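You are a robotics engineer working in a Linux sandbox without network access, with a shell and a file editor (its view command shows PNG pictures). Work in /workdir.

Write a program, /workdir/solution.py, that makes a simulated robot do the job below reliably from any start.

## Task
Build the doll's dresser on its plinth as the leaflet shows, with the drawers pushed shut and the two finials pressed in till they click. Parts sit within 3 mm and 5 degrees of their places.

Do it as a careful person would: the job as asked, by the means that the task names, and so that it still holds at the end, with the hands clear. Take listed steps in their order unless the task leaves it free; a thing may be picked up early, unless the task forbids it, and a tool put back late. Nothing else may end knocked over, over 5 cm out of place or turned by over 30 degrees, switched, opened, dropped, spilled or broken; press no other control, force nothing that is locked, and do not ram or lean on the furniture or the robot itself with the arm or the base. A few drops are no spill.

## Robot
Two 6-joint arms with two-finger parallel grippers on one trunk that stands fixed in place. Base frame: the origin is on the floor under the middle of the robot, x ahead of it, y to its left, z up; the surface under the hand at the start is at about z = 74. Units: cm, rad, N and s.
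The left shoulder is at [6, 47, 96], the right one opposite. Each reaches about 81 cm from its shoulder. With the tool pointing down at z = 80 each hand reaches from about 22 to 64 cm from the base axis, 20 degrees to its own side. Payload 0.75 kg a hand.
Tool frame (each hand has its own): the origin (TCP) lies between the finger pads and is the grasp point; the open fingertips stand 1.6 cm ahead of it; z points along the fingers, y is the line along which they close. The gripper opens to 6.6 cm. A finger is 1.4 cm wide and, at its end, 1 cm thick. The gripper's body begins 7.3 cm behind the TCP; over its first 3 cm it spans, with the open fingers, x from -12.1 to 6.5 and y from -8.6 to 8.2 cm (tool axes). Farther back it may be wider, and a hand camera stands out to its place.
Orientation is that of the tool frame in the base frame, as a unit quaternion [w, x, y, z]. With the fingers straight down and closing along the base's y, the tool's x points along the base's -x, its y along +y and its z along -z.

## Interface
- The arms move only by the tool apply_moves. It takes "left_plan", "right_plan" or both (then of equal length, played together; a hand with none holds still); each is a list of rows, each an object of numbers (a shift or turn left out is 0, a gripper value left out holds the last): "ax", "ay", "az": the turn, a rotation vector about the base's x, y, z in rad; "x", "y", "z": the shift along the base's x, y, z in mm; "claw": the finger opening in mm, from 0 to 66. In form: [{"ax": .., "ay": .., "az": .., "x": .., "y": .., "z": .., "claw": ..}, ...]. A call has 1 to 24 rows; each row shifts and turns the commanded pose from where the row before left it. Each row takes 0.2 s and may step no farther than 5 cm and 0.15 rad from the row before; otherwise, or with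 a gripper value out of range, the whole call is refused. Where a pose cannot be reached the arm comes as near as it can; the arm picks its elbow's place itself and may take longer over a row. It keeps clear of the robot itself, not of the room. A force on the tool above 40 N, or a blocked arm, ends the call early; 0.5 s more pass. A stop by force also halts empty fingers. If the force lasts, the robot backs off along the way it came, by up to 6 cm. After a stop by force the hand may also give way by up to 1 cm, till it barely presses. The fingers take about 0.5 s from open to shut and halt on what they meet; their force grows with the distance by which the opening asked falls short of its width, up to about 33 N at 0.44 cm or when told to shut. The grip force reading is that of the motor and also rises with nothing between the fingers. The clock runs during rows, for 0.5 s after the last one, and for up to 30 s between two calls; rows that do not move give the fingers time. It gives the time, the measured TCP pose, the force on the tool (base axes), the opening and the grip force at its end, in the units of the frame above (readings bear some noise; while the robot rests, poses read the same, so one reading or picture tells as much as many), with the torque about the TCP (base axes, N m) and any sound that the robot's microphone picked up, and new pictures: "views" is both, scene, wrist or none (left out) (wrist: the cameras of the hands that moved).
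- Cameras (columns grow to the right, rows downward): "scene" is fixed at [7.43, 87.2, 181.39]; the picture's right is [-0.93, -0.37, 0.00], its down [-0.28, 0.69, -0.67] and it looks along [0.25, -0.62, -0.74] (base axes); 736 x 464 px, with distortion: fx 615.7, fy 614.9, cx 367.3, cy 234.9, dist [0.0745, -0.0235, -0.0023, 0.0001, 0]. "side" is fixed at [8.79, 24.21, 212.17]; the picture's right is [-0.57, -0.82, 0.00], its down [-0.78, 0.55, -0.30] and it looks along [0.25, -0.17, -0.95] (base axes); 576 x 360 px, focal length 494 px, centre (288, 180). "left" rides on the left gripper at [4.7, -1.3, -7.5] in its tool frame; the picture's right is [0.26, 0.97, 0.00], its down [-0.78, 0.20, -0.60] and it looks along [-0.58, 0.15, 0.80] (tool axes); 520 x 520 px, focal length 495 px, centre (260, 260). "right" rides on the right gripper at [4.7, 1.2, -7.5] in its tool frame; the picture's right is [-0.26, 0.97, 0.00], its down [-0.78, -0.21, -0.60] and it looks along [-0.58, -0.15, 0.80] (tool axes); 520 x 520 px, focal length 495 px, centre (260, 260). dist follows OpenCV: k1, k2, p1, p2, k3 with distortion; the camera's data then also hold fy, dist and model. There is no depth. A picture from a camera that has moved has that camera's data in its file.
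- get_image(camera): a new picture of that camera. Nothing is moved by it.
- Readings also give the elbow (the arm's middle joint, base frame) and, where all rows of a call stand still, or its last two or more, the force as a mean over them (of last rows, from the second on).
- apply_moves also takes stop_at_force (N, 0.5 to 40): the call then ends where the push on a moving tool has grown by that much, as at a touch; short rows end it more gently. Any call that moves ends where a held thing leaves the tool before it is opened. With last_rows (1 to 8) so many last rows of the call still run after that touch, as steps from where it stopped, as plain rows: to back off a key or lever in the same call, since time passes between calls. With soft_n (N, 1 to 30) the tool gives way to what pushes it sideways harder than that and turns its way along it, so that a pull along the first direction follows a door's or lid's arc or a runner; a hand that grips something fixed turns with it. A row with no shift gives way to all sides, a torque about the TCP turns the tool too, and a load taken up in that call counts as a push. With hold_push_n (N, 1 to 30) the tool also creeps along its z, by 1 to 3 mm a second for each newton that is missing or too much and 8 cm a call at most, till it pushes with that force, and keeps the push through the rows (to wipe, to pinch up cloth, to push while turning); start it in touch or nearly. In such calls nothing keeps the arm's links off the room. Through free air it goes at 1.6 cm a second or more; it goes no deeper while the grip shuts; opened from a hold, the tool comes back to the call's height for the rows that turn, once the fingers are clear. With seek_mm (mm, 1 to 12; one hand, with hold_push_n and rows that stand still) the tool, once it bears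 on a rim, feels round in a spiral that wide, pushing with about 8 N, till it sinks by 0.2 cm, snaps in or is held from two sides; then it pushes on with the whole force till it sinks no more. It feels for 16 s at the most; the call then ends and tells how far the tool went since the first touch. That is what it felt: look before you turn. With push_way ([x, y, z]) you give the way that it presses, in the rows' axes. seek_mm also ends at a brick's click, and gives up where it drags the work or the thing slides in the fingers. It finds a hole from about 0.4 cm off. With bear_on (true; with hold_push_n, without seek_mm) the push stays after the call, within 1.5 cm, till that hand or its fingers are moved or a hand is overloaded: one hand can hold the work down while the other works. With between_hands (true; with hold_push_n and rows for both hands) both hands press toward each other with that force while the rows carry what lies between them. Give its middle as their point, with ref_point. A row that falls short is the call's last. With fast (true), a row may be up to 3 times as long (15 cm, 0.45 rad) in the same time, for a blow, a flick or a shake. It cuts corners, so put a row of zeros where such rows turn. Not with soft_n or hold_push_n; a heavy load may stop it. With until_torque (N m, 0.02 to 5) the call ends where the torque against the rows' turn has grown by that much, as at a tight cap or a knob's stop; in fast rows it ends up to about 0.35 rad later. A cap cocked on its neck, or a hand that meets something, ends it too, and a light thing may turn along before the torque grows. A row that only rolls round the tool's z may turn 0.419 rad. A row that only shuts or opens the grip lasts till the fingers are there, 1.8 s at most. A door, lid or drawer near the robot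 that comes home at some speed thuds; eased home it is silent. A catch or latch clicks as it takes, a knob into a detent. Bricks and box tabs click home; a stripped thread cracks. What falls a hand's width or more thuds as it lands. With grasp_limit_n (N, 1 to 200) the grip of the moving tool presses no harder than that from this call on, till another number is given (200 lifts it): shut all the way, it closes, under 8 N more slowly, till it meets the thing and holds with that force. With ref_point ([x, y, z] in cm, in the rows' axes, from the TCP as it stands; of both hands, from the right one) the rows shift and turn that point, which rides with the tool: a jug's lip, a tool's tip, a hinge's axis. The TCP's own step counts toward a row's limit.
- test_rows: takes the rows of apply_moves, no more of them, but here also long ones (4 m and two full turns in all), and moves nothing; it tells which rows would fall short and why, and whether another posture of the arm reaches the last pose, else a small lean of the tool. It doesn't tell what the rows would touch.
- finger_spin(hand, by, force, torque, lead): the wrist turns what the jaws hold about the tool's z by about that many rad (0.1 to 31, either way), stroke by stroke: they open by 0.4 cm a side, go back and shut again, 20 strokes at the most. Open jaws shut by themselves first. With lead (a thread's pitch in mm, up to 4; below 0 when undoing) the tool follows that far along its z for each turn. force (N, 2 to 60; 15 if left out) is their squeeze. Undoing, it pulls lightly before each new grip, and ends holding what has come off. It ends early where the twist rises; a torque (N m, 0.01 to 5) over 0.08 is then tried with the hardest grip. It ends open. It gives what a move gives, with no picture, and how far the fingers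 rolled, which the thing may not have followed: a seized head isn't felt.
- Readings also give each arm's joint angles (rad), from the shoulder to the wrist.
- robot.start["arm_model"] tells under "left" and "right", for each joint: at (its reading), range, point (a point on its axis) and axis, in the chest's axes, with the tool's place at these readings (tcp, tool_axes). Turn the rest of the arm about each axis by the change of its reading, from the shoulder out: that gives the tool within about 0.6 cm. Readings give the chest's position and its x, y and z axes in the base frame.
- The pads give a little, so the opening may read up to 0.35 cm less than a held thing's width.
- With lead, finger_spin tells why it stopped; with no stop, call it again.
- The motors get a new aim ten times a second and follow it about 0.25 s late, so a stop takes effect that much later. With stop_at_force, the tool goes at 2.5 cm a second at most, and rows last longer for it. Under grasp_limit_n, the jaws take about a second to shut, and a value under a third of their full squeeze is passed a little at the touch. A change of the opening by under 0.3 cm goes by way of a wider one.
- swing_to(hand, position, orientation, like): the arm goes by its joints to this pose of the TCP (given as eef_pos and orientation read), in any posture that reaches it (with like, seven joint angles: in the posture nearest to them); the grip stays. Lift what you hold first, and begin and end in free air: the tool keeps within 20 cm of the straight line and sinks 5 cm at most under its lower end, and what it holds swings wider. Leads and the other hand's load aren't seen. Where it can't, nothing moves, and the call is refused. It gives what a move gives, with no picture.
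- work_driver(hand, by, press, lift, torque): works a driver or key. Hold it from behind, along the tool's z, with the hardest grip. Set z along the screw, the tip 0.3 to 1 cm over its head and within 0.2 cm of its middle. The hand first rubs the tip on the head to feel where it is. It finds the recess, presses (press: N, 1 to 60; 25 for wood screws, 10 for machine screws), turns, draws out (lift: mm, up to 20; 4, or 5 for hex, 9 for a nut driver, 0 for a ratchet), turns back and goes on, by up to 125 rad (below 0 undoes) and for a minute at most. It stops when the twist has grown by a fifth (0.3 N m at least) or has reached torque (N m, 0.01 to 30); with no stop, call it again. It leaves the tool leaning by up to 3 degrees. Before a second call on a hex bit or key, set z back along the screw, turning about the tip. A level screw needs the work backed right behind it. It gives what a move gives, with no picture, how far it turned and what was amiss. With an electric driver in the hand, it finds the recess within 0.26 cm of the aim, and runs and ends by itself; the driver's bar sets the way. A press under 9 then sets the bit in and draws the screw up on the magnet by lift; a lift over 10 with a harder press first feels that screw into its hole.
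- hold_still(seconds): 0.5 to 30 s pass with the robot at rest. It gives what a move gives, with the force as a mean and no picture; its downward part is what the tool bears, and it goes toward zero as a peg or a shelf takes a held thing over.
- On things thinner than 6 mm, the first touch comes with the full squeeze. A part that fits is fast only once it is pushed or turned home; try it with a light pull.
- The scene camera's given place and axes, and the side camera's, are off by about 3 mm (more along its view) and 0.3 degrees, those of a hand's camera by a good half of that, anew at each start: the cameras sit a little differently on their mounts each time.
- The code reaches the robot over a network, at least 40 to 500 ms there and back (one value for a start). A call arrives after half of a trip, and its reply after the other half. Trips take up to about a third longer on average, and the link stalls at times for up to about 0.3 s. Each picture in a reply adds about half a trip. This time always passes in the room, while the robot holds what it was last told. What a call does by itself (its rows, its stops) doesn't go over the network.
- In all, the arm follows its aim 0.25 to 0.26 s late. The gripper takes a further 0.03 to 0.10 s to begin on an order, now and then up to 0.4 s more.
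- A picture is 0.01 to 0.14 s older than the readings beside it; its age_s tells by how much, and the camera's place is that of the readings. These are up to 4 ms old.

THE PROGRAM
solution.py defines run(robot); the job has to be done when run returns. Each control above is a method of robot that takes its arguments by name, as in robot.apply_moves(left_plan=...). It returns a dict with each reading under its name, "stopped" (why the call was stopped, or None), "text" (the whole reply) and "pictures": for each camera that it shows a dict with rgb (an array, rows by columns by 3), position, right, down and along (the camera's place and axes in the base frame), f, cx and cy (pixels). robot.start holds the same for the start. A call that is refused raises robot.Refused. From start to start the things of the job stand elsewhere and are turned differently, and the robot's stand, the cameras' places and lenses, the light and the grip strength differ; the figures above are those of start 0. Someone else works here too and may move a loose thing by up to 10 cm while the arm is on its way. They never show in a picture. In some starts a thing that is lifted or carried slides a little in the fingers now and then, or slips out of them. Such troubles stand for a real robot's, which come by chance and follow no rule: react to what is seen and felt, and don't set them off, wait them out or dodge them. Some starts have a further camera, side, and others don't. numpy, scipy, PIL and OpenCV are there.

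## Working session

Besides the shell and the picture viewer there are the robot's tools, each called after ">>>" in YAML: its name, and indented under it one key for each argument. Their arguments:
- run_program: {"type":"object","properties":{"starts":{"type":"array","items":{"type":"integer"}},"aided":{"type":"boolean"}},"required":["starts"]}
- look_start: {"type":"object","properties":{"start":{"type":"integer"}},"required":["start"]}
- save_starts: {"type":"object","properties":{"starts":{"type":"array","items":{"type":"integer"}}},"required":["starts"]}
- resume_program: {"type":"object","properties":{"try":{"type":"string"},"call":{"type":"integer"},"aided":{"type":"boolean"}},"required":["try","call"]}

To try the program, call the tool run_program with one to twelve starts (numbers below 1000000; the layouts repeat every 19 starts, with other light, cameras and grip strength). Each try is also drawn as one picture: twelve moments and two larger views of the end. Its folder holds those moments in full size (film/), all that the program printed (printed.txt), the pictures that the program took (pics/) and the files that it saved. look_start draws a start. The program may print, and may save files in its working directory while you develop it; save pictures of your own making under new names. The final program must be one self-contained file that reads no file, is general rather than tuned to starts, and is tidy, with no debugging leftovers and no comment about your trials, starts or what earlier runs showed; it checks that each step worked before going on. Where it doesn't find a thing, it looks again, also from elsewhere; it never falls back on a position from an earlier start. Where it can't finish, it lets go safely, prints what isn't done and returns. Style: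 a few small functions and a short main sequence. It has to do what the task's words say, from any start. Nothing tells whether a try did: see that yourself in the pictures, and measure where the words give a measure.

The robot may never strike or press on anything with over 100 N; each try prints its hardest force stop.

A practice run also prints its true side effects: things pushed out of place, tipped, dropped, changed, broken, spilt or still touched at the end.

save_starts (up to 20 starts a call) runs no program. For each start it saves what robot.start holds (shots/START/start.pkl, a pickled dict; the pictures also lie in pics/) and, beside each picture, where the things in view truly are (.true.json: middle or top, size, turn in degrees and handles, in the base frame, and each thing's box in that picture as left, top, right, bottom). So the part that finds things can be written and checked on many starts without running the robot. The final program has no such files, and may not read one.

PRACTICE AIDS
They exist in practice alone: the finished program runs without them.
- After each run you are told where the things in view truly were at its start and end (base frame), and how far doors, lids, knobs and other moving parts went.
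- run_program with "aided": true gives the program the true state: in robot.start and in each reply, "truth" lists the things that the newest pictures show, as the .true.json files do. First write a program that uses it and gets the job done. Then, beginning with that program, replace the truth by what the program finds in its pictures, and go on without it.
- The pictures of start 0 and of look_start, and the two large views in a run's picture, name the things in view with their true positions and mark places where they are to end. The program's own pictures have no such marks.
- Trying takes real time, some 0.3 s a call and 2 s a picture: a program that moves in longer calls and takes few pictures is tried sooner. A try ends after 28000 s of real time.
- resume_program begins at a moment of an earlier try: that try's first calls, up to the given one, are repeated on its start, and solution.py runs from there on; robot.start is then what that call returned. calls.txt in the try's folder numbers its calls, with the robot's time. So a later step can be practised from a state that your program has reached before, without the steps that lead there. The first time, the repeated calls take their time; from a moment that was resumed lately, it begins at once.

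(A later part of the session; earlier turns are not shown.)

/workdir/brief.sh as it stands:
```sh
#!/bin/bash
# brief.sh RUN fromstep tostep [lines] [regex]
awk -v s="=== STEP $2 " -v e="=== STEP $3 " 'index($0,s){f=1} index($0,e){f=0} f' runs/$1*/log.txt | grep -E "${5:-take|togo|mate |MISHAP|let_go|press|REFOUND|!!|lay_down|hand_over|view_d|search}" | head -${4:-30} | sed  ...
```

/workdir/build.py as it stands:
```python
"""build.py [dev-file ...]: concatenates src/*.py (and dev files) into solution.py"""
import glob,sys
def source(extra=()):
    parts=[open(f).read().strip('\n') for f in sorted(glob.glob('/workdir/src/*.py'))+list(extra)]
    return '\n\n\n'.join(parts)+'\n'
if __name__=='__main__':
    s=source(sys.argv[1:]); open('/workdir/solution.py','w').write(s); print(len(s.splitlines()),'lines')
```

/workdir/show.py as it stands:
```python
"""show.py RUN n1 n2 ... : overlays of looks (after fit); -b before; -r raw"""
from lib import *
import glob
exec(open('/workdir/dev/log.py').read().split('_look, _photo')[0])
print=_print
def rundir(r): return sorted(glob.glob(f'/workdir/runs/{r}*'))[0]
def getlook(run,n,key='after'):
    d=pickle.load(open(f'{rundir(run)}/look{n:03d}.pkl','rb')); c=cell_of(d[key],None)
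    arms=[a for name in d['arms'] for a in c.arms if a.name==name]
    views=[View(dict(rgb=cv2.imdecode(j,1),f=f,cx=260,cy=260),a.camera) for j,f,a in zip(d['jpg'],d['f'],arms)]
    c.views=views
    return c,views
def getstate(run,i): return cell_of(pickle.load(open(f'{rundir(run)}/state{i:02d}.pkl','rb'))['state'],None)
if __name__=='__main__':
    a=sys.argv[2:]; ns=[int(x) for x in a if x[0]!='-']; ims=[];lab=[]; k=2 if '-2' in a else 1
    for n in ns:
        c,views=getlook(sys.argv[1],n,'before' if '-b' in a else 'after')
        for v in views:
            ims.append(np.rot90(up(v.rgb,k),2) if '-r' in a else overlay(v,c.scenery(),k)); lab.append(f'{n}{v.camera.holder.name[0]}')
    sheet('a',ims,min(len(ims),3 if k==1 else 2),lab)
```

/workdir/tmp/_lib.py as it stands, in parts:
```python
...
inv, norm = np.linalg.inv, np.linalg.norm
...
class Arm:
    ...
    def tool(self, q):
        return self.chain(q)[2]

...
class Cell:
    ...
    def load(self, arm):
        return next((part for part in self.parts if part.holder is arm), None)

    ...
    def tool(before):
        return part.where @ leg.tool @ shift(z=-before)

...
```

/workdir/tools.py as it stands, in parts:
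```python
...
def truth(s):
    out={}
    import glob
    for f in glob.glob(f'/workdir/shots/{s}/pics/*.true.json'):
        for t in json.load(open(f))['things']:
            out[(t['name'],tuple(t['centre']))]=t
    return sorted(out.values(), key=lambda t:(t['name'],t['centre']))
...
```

View /workdir/tmp/a.png

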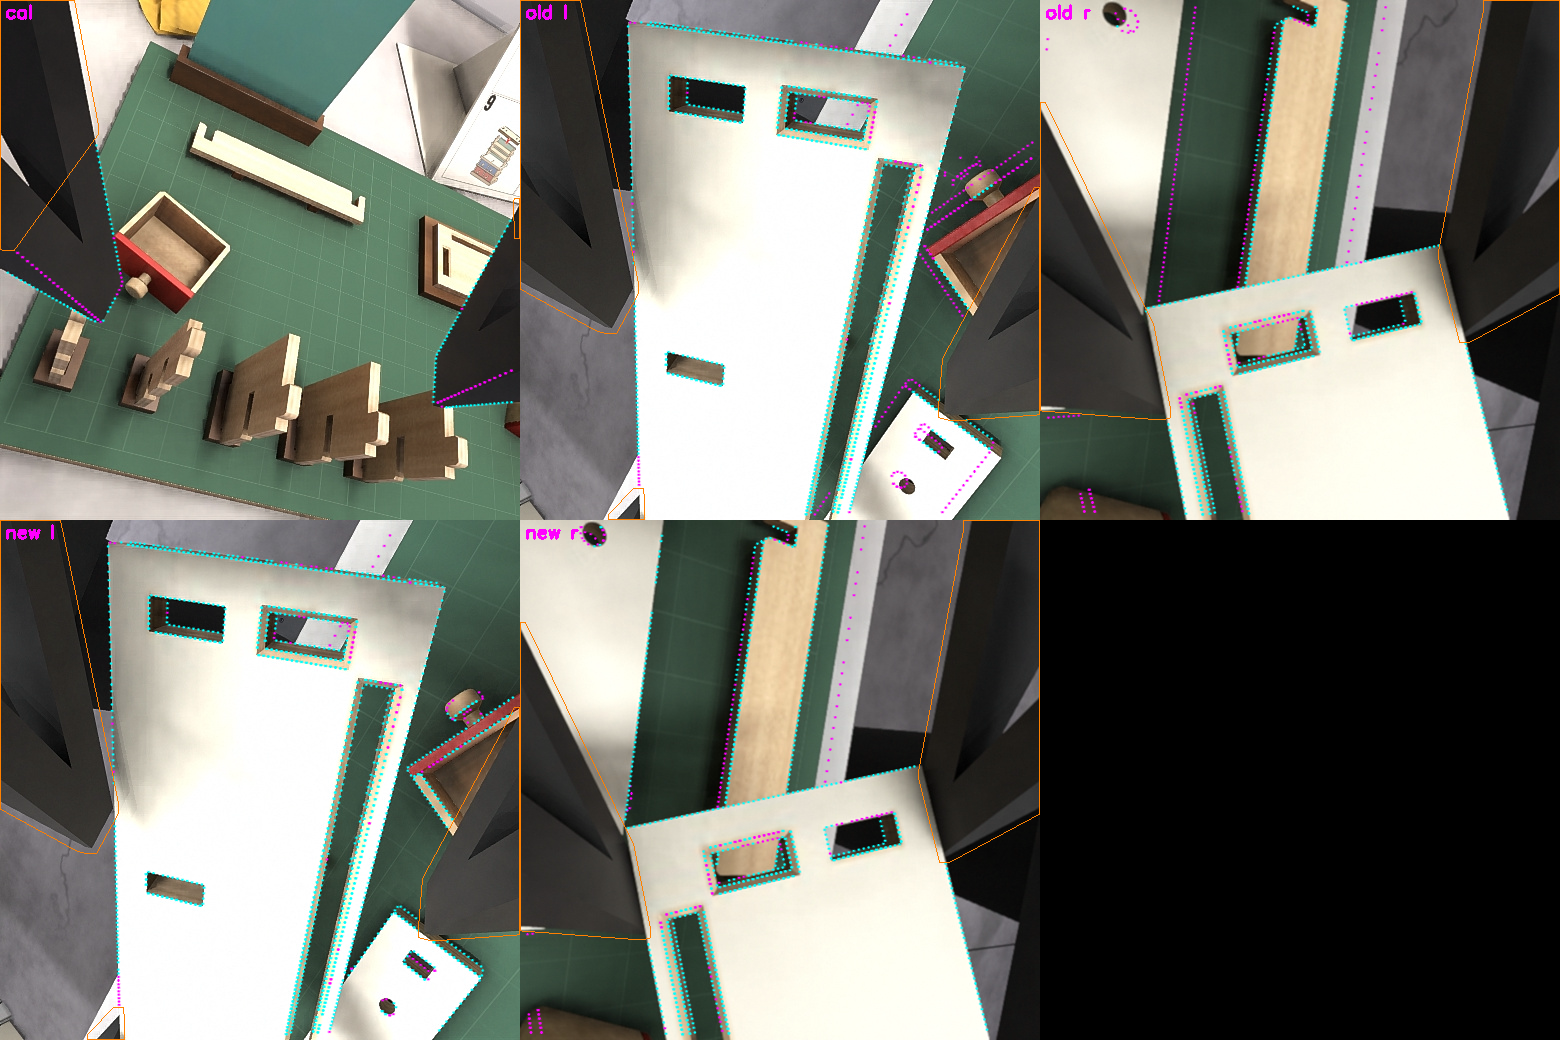

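```bash
cd /workdir && for r in 24 35; do echo "--- $r"; W=135 ./brief.sh 012_start$r 5 6 64 'togo|mate worktop|MISHAP|let_go|move'; done
```

```text
--- 24
157 l move -0.1 -15.7 -14.9 miss -0.7 -0.8 -0.8|-0.2 +0.3 -0.2 F [-1.2, 1.1, 2.4] open 1.51/0.1 
158 l move +0.7 -9.3 -10.3 miss +0.9 +0.3 +0.8|-0.2 -0.0 +0.2 F [2.4, 0.0, 4.1] open 1.51/0.1 
160 l move -0.0 +0.0 +35.0 miss -1.3 +0.8 -1.5|+0.2 +0.1 +0.1 F [-0.3, -1.0, -6.6] open 0.43/33.1 
166 back panel 288/308 togo 9.94 off +1.7 +1.6 +99.4|+0.9 -0.3 -0.0 T -0.1 +0.3 -0.2 yaw 0 tilt 1
167 l move -1.4 -0.4 -6.1 miss +0.3 +1.7 -1.6|-0.1 +0.3 +0.5 F [17.8, -12.2, 2.1] open 0.43/32.7 
168 l move -0.3 -1.7 +1.6 miss -0.1 -0.7 -7.0|+0.1 +0.4 -0.3 F [14.9, -9.4, 3.5] open 0.43/32.8 
169 l move +0.1 +0.7 -1.0 miss -0.0 +1.6 -2.8|+0.8 +0.0 -0.3 F [17.4, -12.5, 1.9] open 0.43/32.7 push 1.5
171 back panel 238/257 togo 8.14 off +0.7 -0.6 +81.4|+1.0 -0.2 -0.3 T -1.1 +0.9 +1.0 yaw 0 tilt 1
171 mate worktop [0. 0. 8.9] 387/388 off +0.0 +2.7 -0.3|+0.1 +0.0 -0.1 T -0.0 +1.3 +0.3 yaw 0 tilt 0
172 l move -0.5 +1.8 -30.0 miss -0.0 +0.7 +0.5|+0.1 +0.2 -0.0 F [-1.6, -0.2, 1.5] open 0.43/32.9 
173 l move +0.0 -0.7 -0.5 miss +0.5 +0.2 -0.5|-0.0 -0.0 -0.0 F [4.2, -3.2, 3.2] open 0.43/32.8 
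174 l move -0.5 -0.2 -7.5 miss +0.4 +1.3 -2.3|+0.5 -0.2 -0.3 F [-0.2, 0.0, 2.2] open 0.43/34.2 push 1.5
176 back panel 200/216 togo 4.12 off +0.6 +0.6 +41.2|+0.7 -0.4 -0.4 T -1.2 +0.8 +1.1 yaw 0 tilt 0
176 mate worktop [0. 0. 8.9] 417/422 off +0.3 +3.5 -0.3|+0.0 +0.2 +0.1 T -0.3 +1.5 +0.3 yaw 0 tilt 0
177 l move -0.1 +0.3 -27.9 miss +0.1 -0.3 +2.0|-0.2 -0.1 +0.0 F [1.6, -0.6, 4.4] open 0.43/32.6 
178 l move -0.1 +0.3 -10.0 miss -0.1 +0.5 +3.0|+0.3 -0.3 -0.1 F [-3.9, 3.4, 6.1] open 0.43/32.8 push 1.5
180 back panel 237/251 togo 0.89 off +0.3 +0.9 +8.9|+0.3 -0.3 -0.1 T -0.8 +1.8 +1.4 yaw 0 tilt 0
180 mate worktop [0. 0. 8.9] 484/487 off +0.2 +3.3 -0.2|-0.1 +0.4 +0.1 T -0.2 +1.7 +0.2 yaw 0 tilt 0
181 l move -0.0 +0.0 +7.4 miss -0.4 +0.0 -0.4|+0.1 -0.0 -0.3 F [2.1, -1.2, -5.7] open 0.43/32.6 
183 back panel 191/208 togo 1.58 off +0.2 +0.8 +15.8|+0.5 -0.3 -0.4 T -0.5 +2.1 +1.4 yaw 0 tilt 0
183 mate worktop [0. 0. 8.9] 451/453 off -0.1 +3.1 -0.1|-0.0 +0.3 -0.0 T +0.1 +1.9 +0.1 yaw 0 tilt 0
184 l move +0.2 -0.4 -2.3 miss +0.6 +0.6 +0.2|+0.1 +0.1 +0.2 F [-2.2, 1.7, 2.5] open 0.43/33.4 
185 l move -0.6 -0.6 -0.2 miss -0.6 -0.8 +0.6|+0.1 -0.2 +0.1 F [0.9, -0.7, 3.6] open 0.43/33.2 
186 l move +0.6 +0.8 -0.6 miss -0.0 -0.2 -1.1|+0.0 +0.1 -0.0 F [-2.3, 0.0, 1.8] open 0.43/33.6 
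187 l move +0.0 +0.2 -6.9 miss +0.4 -0.2 +3.3|-0.1 -0.4 -0.2 F [6.0, -3.7, 8.3] open 0.43/33.0 push 1.5
189 back panel 229/243 togo 0.90 off +0.8 +0.9 +9.0|+0.4 -0.2 +0.0 T -1.2 +1.5 +1.3 yaw 1 tilt 0
189 mate worktop [0. 0. 8.9] 468/469 off +0.0 +2.6 -0.2|-0.0 +0.4 +0.1 T -0.0 +2.4 +0.2 yaw 0 tilt 0
190 l move -0.0 -0.0 +7.3 miss -0.0 +0.0 -1.4|+0.1 +0.1 -0.1 F [1.0, -1.2, -6.4] open 0.43/32.5 
192 back panel 168/193 togo 1.45 off +0.7 +0.7 +14.5|+0.5 -0.1 -0.2 T -0.9 +1.6 +1.8 yaw 0 tilt 0
192 mate worktop [0. 0. 8.9] 459/462 off -0.1 +2.6 -0.1|+0.1 +0.3 +0.0 T -0.9 +2.4 +0.1 yaw 0 tilt 0
193 l move -1.0 -0.5 -1.0 miss -0.1 +0.5 +1.0|+0.1 -0.3 -0.0 F [2.7, -1.2, 3.7] open 0.43/33.0 
194 l move +0.1 -0.5 -9.0 miss -0.1 +0.3 +3.2|+0.1 -0.5 -0.2 F [4.2, -2.9, 8.8] open 0.43/32.8 push 1.5
196 back panel 240/251 togo 0.92 off +0.5 +0.8 +9.2|+0.2 -0.3 -0.0 T -1.5 +1.9 +1.0 yaw 0 tilt 0
196 mate worktop [0. 0. 8.9] 463/466 off -0.3 +2.3 -0.1|+0.0 +0.3 +0.1 T -0.7 +1.7 +0.1 yaw 0 tilt 0
197 l move -0.0 +0.0 +7.0 miss -0.1 +0.4 -2.3|+0.1 +0.0 -0.1 F [1.2, 0.3, -6.8] open 0.43/32.6 
199 back panel 229/243 togo 1.38 off +0.1 +0.8 +13.8|+0.4 -0.3 -0.2 T -1.3 +1.7 +1.4 yaw 0 tilt 0
199 mate worktop [0. 0. 8.9] 425/432 off -0.2 +2.5 -0.1|+0.1 +0.4 +0.0 T -0.8 +2.5 +0.1 yaw 0 tilt 0
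200 l move -0.6 -0.5 -0.3 miss +0.6 -0.2 +0.5|-0.0 -0.1 -0.1 F [1.0, -1.7, 2.4] open 0.43/33.2 
201 l move -0.6 +0.2 -8.5 miss +0.8 -0.6 +3.3|-0.2 -0.2 +0.0 F [3.3, -3.0, 6.8] open 0.43/33.4 push 1.5
203 back panel 235/248 togo 0.87 off +0.4 +0.7 +8.7|+0.7 -0.2 +0.0 T -0.6 +2.0 +0.5 yaw 0 tilt 0
203 mate worktop [0. 0. 8.9] 454/456 off -0.2 +2.3 -0.1|+0.1 +0.4 +0.0 T -0.8 +2.7 +0.1 yaw 0 tilt 0
204 l move -0.0 +0.0 +7.5 miss +0.1 -0.4 -0.8|+0.3 +0.0 +0.0 F [2.0, -2.1, -5.1] open 0.43/32.7 
206 back panel 223/236 togo 1.55 off +0.6 +0.5 +15.5|+1.0 -0.3 -0.1 T -0.8 +2.3 +0.7 yaw 0 tilt 1
206 mate worktop [0. 0. 8.9] 428/430 off -0.1 +2.2 -0.0|+0.1 +0.3 +0.1 T -0.9 +1.8 +0.0 yaw 0 tilt 0
207 l move +0.8 -0.7 -2.1 miss -0.2 -0.5 +1.4|-0.1 +0.1 +0.0 F [1.6, -1.7, 3.6] open 0.43/32.5 
208 l move +0.2 +0.5 -9.4 miss -1.7 -1.3 +0.8|+0.1 -0.2 -0.2 F [-9.9, 5.3, 3.2] open 0.43/33.7 push 1.5
210 back panel 240/250 togo 0.64 off -0.1 +0.6 +6.4|+0.0 -0.4 -0.3 T -1.0 +2.0 +0.9 yaw 0 tilt 0
211 l move +1.5 -2.0 -6.4 miss -0.6 +0.2 -0.5|+0.4 -0.2 -0.5 F [-5.7, 4.8, 2.8] open 0.43/33.3 push 2.0
213 back panel 224/234 togo -0.09 off +0.7 -0.1 -0.9|+0.4 -0.1 -0.4 T -0.8 +2.0 +0.9 yaw 0 tilt 0
213 let_go 
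215 l move +0.1 +8.1 +8.8 miss -1.0 -0.6 -0.7|+0.1 +0.1 +0.0 F [15.1, -11.1, -1.2] open 1.54/0.1 
216 l move +0.2 +15.6 +16.9 miss +0.5 -0.6 +0.5|-0.1 -0.1 +0.2 F [13.6, -9.6, -1.1] open 1.54/0.0 
218 back panel 240/247 togo -0.09 off +0.4 -0.2 -0.9|+0.2 -0.1 -0.3 T -0.6 +1.6 +1.1 yaw 0 tilt 0
--- 35
313 l move -5.5 -15.1 -15.0 miss +0.0 -0.4 -0.3|+0.0 +0.0 +0.3 F [-1.0, -0.1, 2.2] open 1.47/0.1 
314 l move -0.0 -12.7 -6.9 miss -0.0 -0.4 +0.6|+0.0 -0.1 +0.3 F [2.8, 0.3, 3.4] open 1.47/0.0 
316 l move -0.0 +0.0 +35.0 miss +0.1 +0.1 -2.8|+0.2 +0.3 -0.0 F [-1.3, 0.4, -7.3] open 0.44/24.6 
322 back panel 207/263 togo 9.73 off +0.2 -1.0 +97.3|+1.2 +2.1 -1.0 T -1.0 -0.1 -1.1 yaw 0 tilt 2
323 l move -2.2 +1.7 -4.8 miss +1.7 +0.1 +0.0|+0.1 +0.2 +0.5 F [18.4, -8.5, -2.1] open 0.44/24.5 
324 l move -1.7 -0.1 -0.0 miss -0.2 +0.2 +0.8|-0.1 -0.1 -0.1 F [1.9, -1.3, 2.6] open 0.44/23.7 
325 l move +0.2 -0.2 -8.8 miss -0.1 +1.6 -4.8|+0.9 -0.3 -0.3 F [0.5, 0.5, 2.6] open 0.44/24.3 push 1.5
327 back panel 211/255 togo 7.97 off -0.2 +0.0 +79.7|+1.2 -0.4 -0.3 T -0.7 +0.7 -0.6 yaw 1 tilt 2
328 l move +0.1 +0.6 -29.2 miss +0.7 +0.3 +0.5|+0.1 -0.1 +0.1 F [3.5, -0.9, 3.0] open 0.44/23.5 
329 l move -0.7 -0.3 -0.5 miss +0.0 +0.4 +0.1|-0.1 +0.1 +0.1 F [0.8, -1.2, 3.1] open 0.44/24.0 
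330 l move -0.0 -0.4 -8.1 miss -0.4 +1.9 -5.3|+0.8 -0.3 -0.1 F [2.7, -0.6, 2.8] open 0.44/23.6 push 1.5
332 back panel 151/187 togo 3.70 off +0.1 +1.3 +37.0|+1.0 -0.5 -0.4 T -0.7 +0.7 +0.3 yaw 1 tilt 1
332 mate worktop [0. 0. 8.9] 406/459 off -0.8 +1.7 -0.1|+0.1 +0.3 +0.5 T -0.2 +2.3 +0.1 yaw 1 tilt 1
333 l move -0.2 -0.8 -24.3 miss +0.1 -0.7 +0.9|-0.3 -0.0 +0.2 F [2.6, -1.3, 3.5] open 0.44/24.8 
334 l move -0.1 +0.7 -0.9 miss +0.5 +0.3 -0.8|+0.0 -0.2 +0.3 F [-1.2, 0.5, 1.1] open 0.44/23.9 
335 l move -0.5 -0.3 -7.2 miss +0.1 +0.1 +3.3|+0.2 -0.5 -0.3 F [-11.6, 5.4, 5.0] open 0.44/23.8 push 1.5
337 back panel 202/265 togo 0.77 off +0.5 +0.9 +7.7|+0.2 -1.1 +0.5 T -2.1 +0.7 +1.5 yaw 1 tilt 1
338 l move -0.0 +0.0 +8.5 miss -0.3 +0.3 -2.6|+0.4 +0.3 -0.0 F [-1.2, -0.6, -6.1] open 0.44/24.5 
340 back panel 205/258 togo 1.30 off +0.3 +0.8 +13.0|+0.7 -1.0 +1.1 T -1.8 +1.1 +1.9 yaw 1 tilt 1
340 mate worktop [0. 0. 8.9] 412/416 off -0.9 +1.8 -0.0|+0.1 -0.5 +0.7 T -1.1 +1.2 +1.0 yaw 1 tilt 1
341 l move +1.2 -0.4 -0.1 miss +1.5 +1.1 +0.6|+0.1 +0.2 +0.2 F [-8.8, 3.2, 1.1] open 0.44/23.8 
342 l move -1.5 -1.1 -0.6 miss +0.6 +1.2 -1.6|+0.3 -0.1 +0.3 F [5.8, -2.4, 3.3] open 0.44/24.0 
343 l move -0.6 -1.2 +1.6 miss +0.9 -0.4 +2.0|-0.3 -0.1 -0.0 F [3.0, -1.7, 2.6] open 0.44/23.8 
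344 l move -0.9 +0.4 -2.0 miss +0.5 +0.5 +1.1|-0.0 -0.0 +0.2 F [3.1, -0.7, 3.3] open 0.44/24.5 
345 l move -0.5 -0.5 -9.1 miss +0.9 +0.7 +2.8|+0.3 -0.6 -0.1 F [-2.0, 1.5, 7.4] open 0.44/24.3 push 1.5
347 back panel 241/287 togo 0.85 off +0.4 +0.9 +8.5|+0.5 -0.2 +0.1 T -1.3 +0.9 +1.0 yaw 0 tilt 0
347 mate worktop [0. 0. 8.9] 445/449 off -0.4 +2.3 -0.4|+0.1 +0.3 -0.2 T -0.6 +1.7 +0.4 yaw 0 tilt 0
348 l move -0.0 +0.0 +8.0 miss -0.1 +0.8 -0.7|+0.4 -0.0 +0.1 F [4.6, -2.0, -6.3] open 0.44/25.0 
350 back panel 189/231 togo 1.60 off +0.3 +0.7 +16.0|+0.8 -0.3 +0.2 T -1.5 +1.3 +1.5 yaw 0 tilt 1
350 mate worktop [0. 0. 8.9] 444/449 off -0.2 +3.0 -0.3|+0.1 +0.5 -0.1 T -0.8 +2.0 +0.3 yaw 0 tilt 0
351 l move +0.0 +0.1 -3.1 miss +0.1 +0.6 +1.6|-0.0 -0.0 -0.0 F [3.6, -1.6, 2.4] open 0.44/23.8 
352 l move -0.1 -0.6 -9.6 miss -0.0 +0.7 +3.8|+0.0 -0.2 -0.0 F [2.9, -0.7, 7.8] open 0.44/23.6 push 1.5
354 back panel 242/289 togo 0.88 off +0.3 +0.9 +8.8|+0.3 -0.1 +0.0 T -1.2 +1.1 +1.6 yaw 0 tilt 0
354 mate worktop [0. 0. 8.9] 473/478 off -0.4 +3.0 -0.2|+0.1 +0.3 -0.1 T -0.6 +2.0 +0.2 yaw 0 tilt 0
355 l move +0.0 +0.0 +7.6 miss +0.8 -0.6 -1.5|+0.2 -0.0 +0.1 F [6.8, -2.2, -5.7] open 0.44/23.6 
357 back panel 189/231 togo 1.48 off +0.6 +0.7 +14.8|+0.6 -0.1 +0.1 T -1.1 +1.6 +1.6 yaw 0 tilt 0
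357 mate worktop [0. 0. 8.9] 419/422 off +0.1 +2.7 -0.2|+0.1 +0.5 -0.1 T -1.1 +2.3 +0.2 yaw 0 tilt 0
358 l move -0.8 -0.8 -1.8 miss -0.5 +0.1 +0.2|-0.1 +0.1 +0.1 F [1.8, -1.2, 2.4] open 0.44/24.2 
359 l move +0.5 -0.1 -8.2 miss +0.6 -0.3 +3.6|+0.3 -0.6 -0.1 F [-12.0, 5.8, 5.9] open 0.44/23.7 push 1.5
361 back panel 249/291 togo 0.89 off +0.4 +0.8 +8.9|+0.5 -0.4 -0.1 T -1.7 +1.9 +1.4 yaw 0 tilt 0
362 l move -0.0 +0.0 +7.4 miss +0.3 +0.2 -4.4|+0.5 +0.2 -0.1 F [-0.3, 0.4, -6.4] open 0.44/23.6 
364 back panel 236/277 togo 1.16 off +0.5 +0.6 +11.6|+1.0 -0.2 -0.1 T -0.9 +1.5 +0.7 yaw 0 tilt 1
364 mate worktop [0. 0. 8.9] 437/441 off +0.1 +2.0 -0.1|+0.1 +0.5 -0.2 T -1.1 +2.0 +0.1 yaw 0 tilt 0
365 l move -1.3 -0.0 +1.1 miss -0.0 +0.3 -1.4|+0.1 +0.2 +0.2 F [-3.5, 1.9, 2.1] open 0.44/23.7 
366 l move +0.0 -0.3 -6.6 miss +0.2 +0.1 +3.9|+0.1 -0.2 -0.0 F [-9.3, 5.3, 8.7] open 0.44/24.6 push 1.5
368 back panel 251/292 togo 0.89 off +0.1 +0.7 +8.9|+0.3 -0.0 -0.0 T -1.1 +1.6 +1.3 yaw 0 tilt 0
368 mate worktop [0. 0. 8.9] 464/468 off -0.4 +1.7 -0.0|+0.1 +0.4 -0.1 T -0.6 +2.3 +0.0 yaw 0 tilt 0
369 l move -0.0 +0.0 +7.3 miss +0.6 +0.6 -2.7|+0.5 +0.1 +0.2 F [-1.1, 0.4, -6.3] open 0.44/23.6 
371 back panel 223/262 togo 1.33 off +0.2 +0.6 +13.3|+0.8 -0.1 +0.1 T -1.4 +2.1 +1.0 yaw 0 tilt 0
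371 mate worktop [0. 0. 8.9] 441/447 off -0.1 +2.3 -0.1|+0.2 +0.6 -0.0 T -0.9 +1.7 +0.1 yaw 0 tilt 0
372 l move -0.7 -0.7 -0.5 miss -0.0 -0.5 -2.3|+0.2 +0.1 -0.1 F [-4.5, 1.8, 1.8] open 0.44/23.9 
373 l move +0.0 +0.5 -5.7 miss -0.6 -0.6 +0.9|+0.1 -0.5 -0.2 F [-2.4, -0.3, 3.7] open 0.44/23.8 push 1.5
375 back panel 237/287 togo 0.68 off -0.1 +0.7 +6.8|-0.7 -0.8 -0.2 T -1.4 +2.0 +1.2 yaw 0 tilt 1
376 l move -0.3 -1.6 -6.2 miss -0.0 -0.7 -0.7|+0.6 -1.0 -0.5 F [-9.9, 3.6, 4.9] open 0.44/24.1 push 2.0
378 back panel 229/274 togo -0.14 off -0.2 +0.6 -1.4|+0.3 -0.8 -0.1 T -0.2 +1.4 +1.1 yaw 0 tilt 1
378 let_go 
380 l move -0.0 +10.4 +5.9 miss +0.4 -0.2 +0.4|-0.2 +0.2 -0.1 F [15.5, -6.6, -4.9] open 1.55/0.0 
381 l move -0.0 +20.1 +11.3 miss -0.0 -1.2 +0.9|-0.2 +0.1 +0.1 F [15.8, -6.4, -4.3] open 1.55/0.1 
383 back panel 244/258 togo -0.09 off -0.1 +0.1 -0.9|+0.3 +0.2 -0.3 T -0.5 +1.4 +1.2 yaw 0 tilt 0
```

```bash
cd /workdir && for r in 20 19; do echo "--- $r"; W=125 ./brief.sh 012_start$r 12 14 78 'togo|mate rack|MISHAP|let_go|press|push'; done
```

```text
--- 20
497 ps 177/219 togo 3.48 off -33.8 +1.9 +2.8|-0.1 -0.6 +0.9 T -0.5 -0.2 -0.3 yaw 1 tilt 0
504 ps 168/203 togo 1.99 off -19.8 -0.4 +1.1|-0.1 -0.2 -0.0 T -0.5 -0.1 -0.6 yaw 0 tilt 0
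509 ps 141/171 togo 1.08 off -10.7 -0.1 +1.2|+0.0 -0.4 -0.1 T +0.2 -0.1 -0.1 yaw 0 tilt 0
509 mate rs [ 0.8 -6.2 13.4] 113/141 off +0.8 +0.2 +0.7|+0.5 +2.3 +0.6 T +0.2 -0.2 -0.7 yaw 0 tilt 3
512 ps 161/195 togo 1.74 off -17.3 -0.6 +1.9|-0.1 -0.0 -0.0 T +0.0 +0.2 -0.3 yaw 0 tilt 0
518 ps 148/174 togo 0.82 off -7.8 +0.2 +0.1|+0.2 -0.7 +0.2 T +0.2 -0.7 +0.2 yaw 0 tilt 0
521 ps 145/167 togo 0.31 off -2.6 +0.9 +1.2|-0.1 -0.4 -0.0 T +0.1 -0.5 +0.2 yaw 0 tilt 1
521 mate rs [ 0.8 -6.2 13.4] 24/145 off +1.0 -1.0 +0.1|+0.6 +0.6 +0.0 T +3.0 +1.0 +0.9 yaw 0 tilt 6
521 let_go 
526 ps 212/252 togo 0.41 off -3.8 -0.3 -0.2|-0.1 -0.3 -0.4 T +0.3 +0.0 -0.2 yaw 0 tilt 0
526 press ps 0.0
530 ps 164/201 togo 0.41 off -3.8 -0.3 -0.2|+0.0 -0.3 -0.3 T -0.0 +0.3 -0.2 yaw 0 tilt 0
535 ps 123/161 togo 0.03 off -0.1 -0.1 -0.3|+0.2 -0.1 +0.1 T +0.2 +0.1 -0.1 yaw 0 tilt 0
567 ps 106/155 togo 3.86 off -38.2 +2.2 +1.5|-0.1 -0.3 +0.4 T +0.5 -0.1 -0.0 yaw 0 tilt 0
574 ps 111/157 togo 1.98 off -19.7 +0.3 +0.6|+0.0 -0.1 +0.0 T +0.9 -0.1 -0.1 yaw 0 tilt 1
578 ps 135/144 togo 0.81 off -7.8 +0.1 +0.1|-0.3 -0.0 -0.1 T +0.2 -0.7 -0.6 yaw 0 tilt 1
581 ps 92/102 togo 0.23 off -1.7 -0.4 +0.1|-0.2 +0.1 -0.2 T +1.1 -0.6 +0.1 yaw 0 tilt 1
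581 mate rs [ 0.8 6.2 13.4] 60/78 off +1.0 +0.1 +0.6|-0.8 +1.7 -0.4 T +1.0 -1.1 -0.6 yaw 0 tilt 3
581 let_go 
586 ps 172/178 togo 0.27 off -2.0 +0.2 -0.2|-0.2 -0.4 +0.8 T +1.2 -0.1 -0.2 yaw 1 tilt 0
586 press ps 0.0
590 ps 61/149 togo 0.98 off -8.8 +0.3 -0.2|-0.4 -0.3 +0.8 T +7.7 -0.3 -0.5 yaw 1 tilt 0
596 ps 111/115 togo 0.01 off -0.1 +0.1 -0.4|-0.4 -0.2 -0.2 T -0.1 -0.1 -0.2 yaw 0 tilt 0
--- 19
523 ps 142/189 togo 3.70 off -36.6 -1.2 +1.0|+0.1 -0.6 -0.3 T +0.2 -0.1 -0.5 yaw 0 tilt 0
527 ps 144/201 togo 1.98 off -19.6 -0.3 +0.3|+0.0 +0.2 -0.0 T +0.2 -0.0 -0.9 yaw 0 tilt 1
533 ps 143/168 togo 0.96 off -9.3 -0.0 +0.4|-0.2 +0.1 -0.1 T +0.2 +0.7 -0.3 yaw 0 tilt 1
533 mate rs [ 0.8 -6.2 13.4] 114/143 off +0.8 +0.2 +0.7|+0.2 +2.0 +0.3 T +0.2 +0.8 -0.7 yaw 0 tilt 3
536 ps 148/195 togo 1.72 off -16.9 +0.6 +0.8|-0.1 +0.2 +0.2 T -0.3 +0.8 -0.3 yaw 0 tilt 1
540 ps 143/169 togo 0.82 off -8.0 -0.3 +0.3|-0.0 -0.0 -0.3 T +0.2 +0.1 -0.9 yaw 0 tilt 1
543 ps 116/145 togo 0.20 off -1.6 +0.1 +0.8|+0.0 +0.4 -0.2 T +0.1 +0.0 -0.6 yaw 0 tilt 1
543 let_go 
548 ps 212/250 togo 0.65 off -4.8 -0.1 -0.3|+0.0 -0.6 -1.6 T +0.3 +0.8 -0.2 yaw -2 tilt 0
548 press ps 0.0
552 ps 153/192 togo 0.65 off -4.8 +0.1 -0.2|+0.1 -0.6 -1.6 T +0.0 +0.9 -0.2 yaw -2 tilt 0
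557 ps 125/161 togo 0.04 off -0.2 +0.0 -0.2|+0.1 -0.1 +0.1 T +0.4 -0.1 -0.1 yaw 0 tilt 0
579 MISHAP in travel no free way for the right arm
588 ps 105/170 togo 3.57 off -35.1 +0.8 +4.9|+0.4 -1.5 -0.4 T +0.3 +0.2 -0.4 yaw 0 tilt 1
592 ps 108/157 togo 2.15 off -20.9 -0.6 -0.8|-0.2 -0.1 +0.0 T +0.8 -0.6 +0.3 yaw 0 tilt 1
597 ps 145/157 togo 0.86 off -8.3 +0.1 +0.6|+0.1 -0.4 +0.3 T +0.0 +0.2 -0.1 yaw 0 tilt 1
600 ps 136/161 togo 1.66 off -15.5 +1.3 +1.2|+0.6 -0.4 +0.4 T -0.4 -0.8 -0.7 yaw 0 tilt 1
600 mate rs [ 0.8 -6.2 13.4] 28/53 off -1.4 -1.5 -0.0|+1.0 -1.1 -0.0 T -1.6 +1.5 +0.0 yaw 0 tilt 3
604 ps 142/157 togo 1.10 off -11.0 +0.3 +0.6|+0.2 -0.0 +0.3 T +0.5 -0.0 -0.2 yaw 0 tilt 1
607 ps 144/164 togo 1.89 off -18.6 +1.5 +0.9|+0.2 -0.0 +0.3 T -0.3 -0.0 -0.3 yaw 0 tilt 1
613 ps 145/158 togo 0.88 off -8.4 +1.1 +1.1|-0.2 -0.4 -0.1 T +0.0 -0.2 -0.6 yaw 0 tilt 1
616 ps 148/163 togo 1.72 off -17.0 +2.1 -0.1|-0.3 -0.5 -0.3 T -0.6 +0.1 -0.3 yaw 0 tilt 1
623 ps 139/153 togo 1.10 off -10.6 -0.2 +1.9|-0.1 -0.3 -0.0 T -0.6 -0.6 +0.6 yaw 0 tilt 2
626 ps 137/156 togo 1.71 off -16.7 +0.7 +1.3|+0.2 -0.2 -0.2 T -1.4 -0.6 +0.1 yaw 0 tilt 2
626 mate rs [ 0.8 -6.2 13.4] 24/47 off -1.3 -2.0 +0.3|+1.6 -1.0 +0.1 T -1.7 +0.0 +0.7 yaw 0 tilt 3
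630 ps 142/156 togo 1.02 off -10.1 +0.0 +1.1|+0.1 +0.2 +0.1 T -0.6 -0.7 +0.2 yaw 1 tilt 2
630 mate rs [ 0.8 6.2 13.4] 13/50 off -0.4 -0.7 +0.1|+1.5 +0.1 +0.1 T +2.4 -1.3 +1.9 yaw 0 tilt 4
633 ps 145/162 togo 1.49 off -14.5 -1.8 +1.8|+0.5 +0.2 -0.2 T -2.5 -0.2 +0.7 yaw 0 tilt 2
633 MISHAP in fit_in the rs is not in its place
636 ps 118/178 togo 3.59 off -35.7 -0.6 +2.8|+1.0 +0.5 +0.0 T -1.1 -0.4 -0.4 yaw 0 tilt 2
640 ps 118/189 togo 3.65 off -35.9 -0.3 +1.8|+0.6 +0.3 -0.5 T -0.5 -0.1 -0.3 yaw 0 tilt 2
645 ps 129/163 togo 1.95 off -19.5 -0.4 +1.7|+0.1 +0.1 +0.1 T -0.0 -0.4 +0.0 yaw 1 tilt 1
649 ps 146/158 togo 0.93 off -8.9 -0.1 +0.6|+0.0 +0.1 +0.3 T -0.2 -0.2 -0.0 yaw 1 tilt 1
652 ps 74/116 togo 0.04 off +0.2 -0.5 +0.2|+0.1 +0.1 -0.4 T +0.5 +0.3 +0.2 yaw 0 tilt 2
652 let_go 
657 ps 124/138 togo 0.27 off -2.0 +0.2 +0.0|-0.2 -0.0 +0.8 T +0.2 -0.1 -0.3 yaw 1 tilt 3
657 press ps 0.0
661 ps 107/165 togo 0.33 off -2.3 +0.2 +0.4|-0.2 +0.7 +1.1 T +0.2 -0.4 -0.9 yaw 1 tilt 3
667 ps 99/145 togo 0.00 off +0.3 +0.2 -0.5|-0.2 -0.2 -0.2 T -0.5 -0.5 -0.1 yaw 0 tilt 0
```

```bash
cd /workdir && cat > tmp/t58.py <<'EOF'
import sys; sys.path.insert(0,'/workdir')
from show import *
R=[]
for d in sorted(glob.glob('/workdir/runs/012*')):
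    run=d.split('/')[-1]; c=getstate(run,0); arms={a.name:a for a in c.arms}
    for k,m in enumerate(pickle.load(open(d+'/moves.pkl','rb'))):
        if m[0]!='move': continue
        _,name,start,path,order,reading,error,force,trim,phase,F=m; a=arms[name]
        R.append((norm(a.tool(reading+error[:6])[:3,3]-a.tool(path[-1])[:3,3]),run[-2:],k,phase))
M=np.array([r[0] for r in R]); print(len(M),np.percentile(M,[50,90,99,99.5]))
print([(round(r[0],1),)+r[1:] for r in sorted(R,reverse=True)[:30]])
EOF
python3 tmp/t58.py; python3 - <<'EOF'
import sys; sys.path.insert(0,'/workdir')
from lib import *
print([(t['name'],t['size']) for t in truth(0)])
print(load(0)['text'][:300])
EOF
```

```text
2587 [0.14 0.34 4.92 5.02]
[(np.float64(5.4), '34', 162, 'travel'), (np.float64(5.2), '34', 129, 'fit_in'), (np.float64(5.2), '34', 127, 'travel'), (np.float64(5.2), '34', 130, 'fit_in'), (np.float64(5.1), '34', 131, 'fit_in'), (np.float64(5.1), '34', 132, 'fit_in'), (np.float64(5.1), '34', 139, 'fit_in'), (np.float64(5.1), '34', 157, 'fit_in'), (np.float64(5.1), '34', 138, 'fit_in'), (np.float64(5.1), '34', 156, 'fit_in'), (np.float64(5.1), '34', 134, 'fit_in'), (np.float64(5.1), '34', 133, 'fit_in'), (np.float64(5.1), '34', 140, 'fit_in'), (np.float64(5.0), '34', 141, 'fit_in'), (np.float64(5.0), '34', 158, 'fit_in'), (np.float64(5.0), '34', 142, 'fit_in'), (np.float64(5.0), '34', 160, 'fit_in'), (np.float64(5.0), '34', 208, 'travel'), (np.float64(5.0), '34', 148, 'fit_in'), (np.float64(5.0), '34', 159, 'fit_in'), (np.float64(5.0), '34', 147, 'fit_in'), (np.float64(5.0), '34', 143, 'fit_in'), (np.float64(5.0), '34', 196, 'travel'), (np.float64(4.9), '34', 149, 'fit_in'), (np.float64(4.9), '34', 190, 'travel'), (np.float64(4.9), '34', 151, 'fit_in'), (np.float64(4.9), '34', 152, 'fit_in'),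 (np.float64(4.9), '34', 150, 'fit_in'), (np.float64(4.8), '34', 234, 'travel'), (np.float64(4.8), '34', 219, 'travel')]
[('back panel', [11.0, 0.5, 17.0]), ('blue doll drawer', [5.5, 5.8, 3.1]), ('blue doll drawer', [5.5, 5.8, 3.1]), ('cornice', [14.6, 3.7, 1.0]), ('cupboard side', [0.6, 4.5, 8.8]), ('cupboard side', [0.6, 4.5, 8.8]), ('cupboard side', [0.6, 4.5, 8.8]), ('drawer shelf', [14.2, 4.5, 0.6]), ('dresser worktop', [14.6, 5.8, 1.0]), ('finial', [1.4, 1.4, 3.2]), ('plate shelf', [14.2, 2.4, 0.6]), ('plate shelf', [14.2, 2.4, 0.6]), ('rack side', [0.6, 2.4, 9.8]), ('rack side', [0.6, 2.4, 9.8]), ('red doll drawer', [5.5, 5.8, 3.1]), ('red doll drawer', [5.5, 5.8, 3.1])]
t: 0.0
left_eef_pos: [27.34, 9.58, 107.72]
left_orientation: [-0.005, 0.002, 1.0, 0.009]
left_ft_force: [-0.2, 0.0, 0.7]
left_torque: [-0.01, 0.05, 0.0]
left_opening: 6.61
left_grip_force: 0.0
left_joint angles: [1.052, 0.272, 0.0, 1.15, 0.0, 1.74, 1.047]
left_elbow: [13.13, 34.88, 123.19]
right_eef
```

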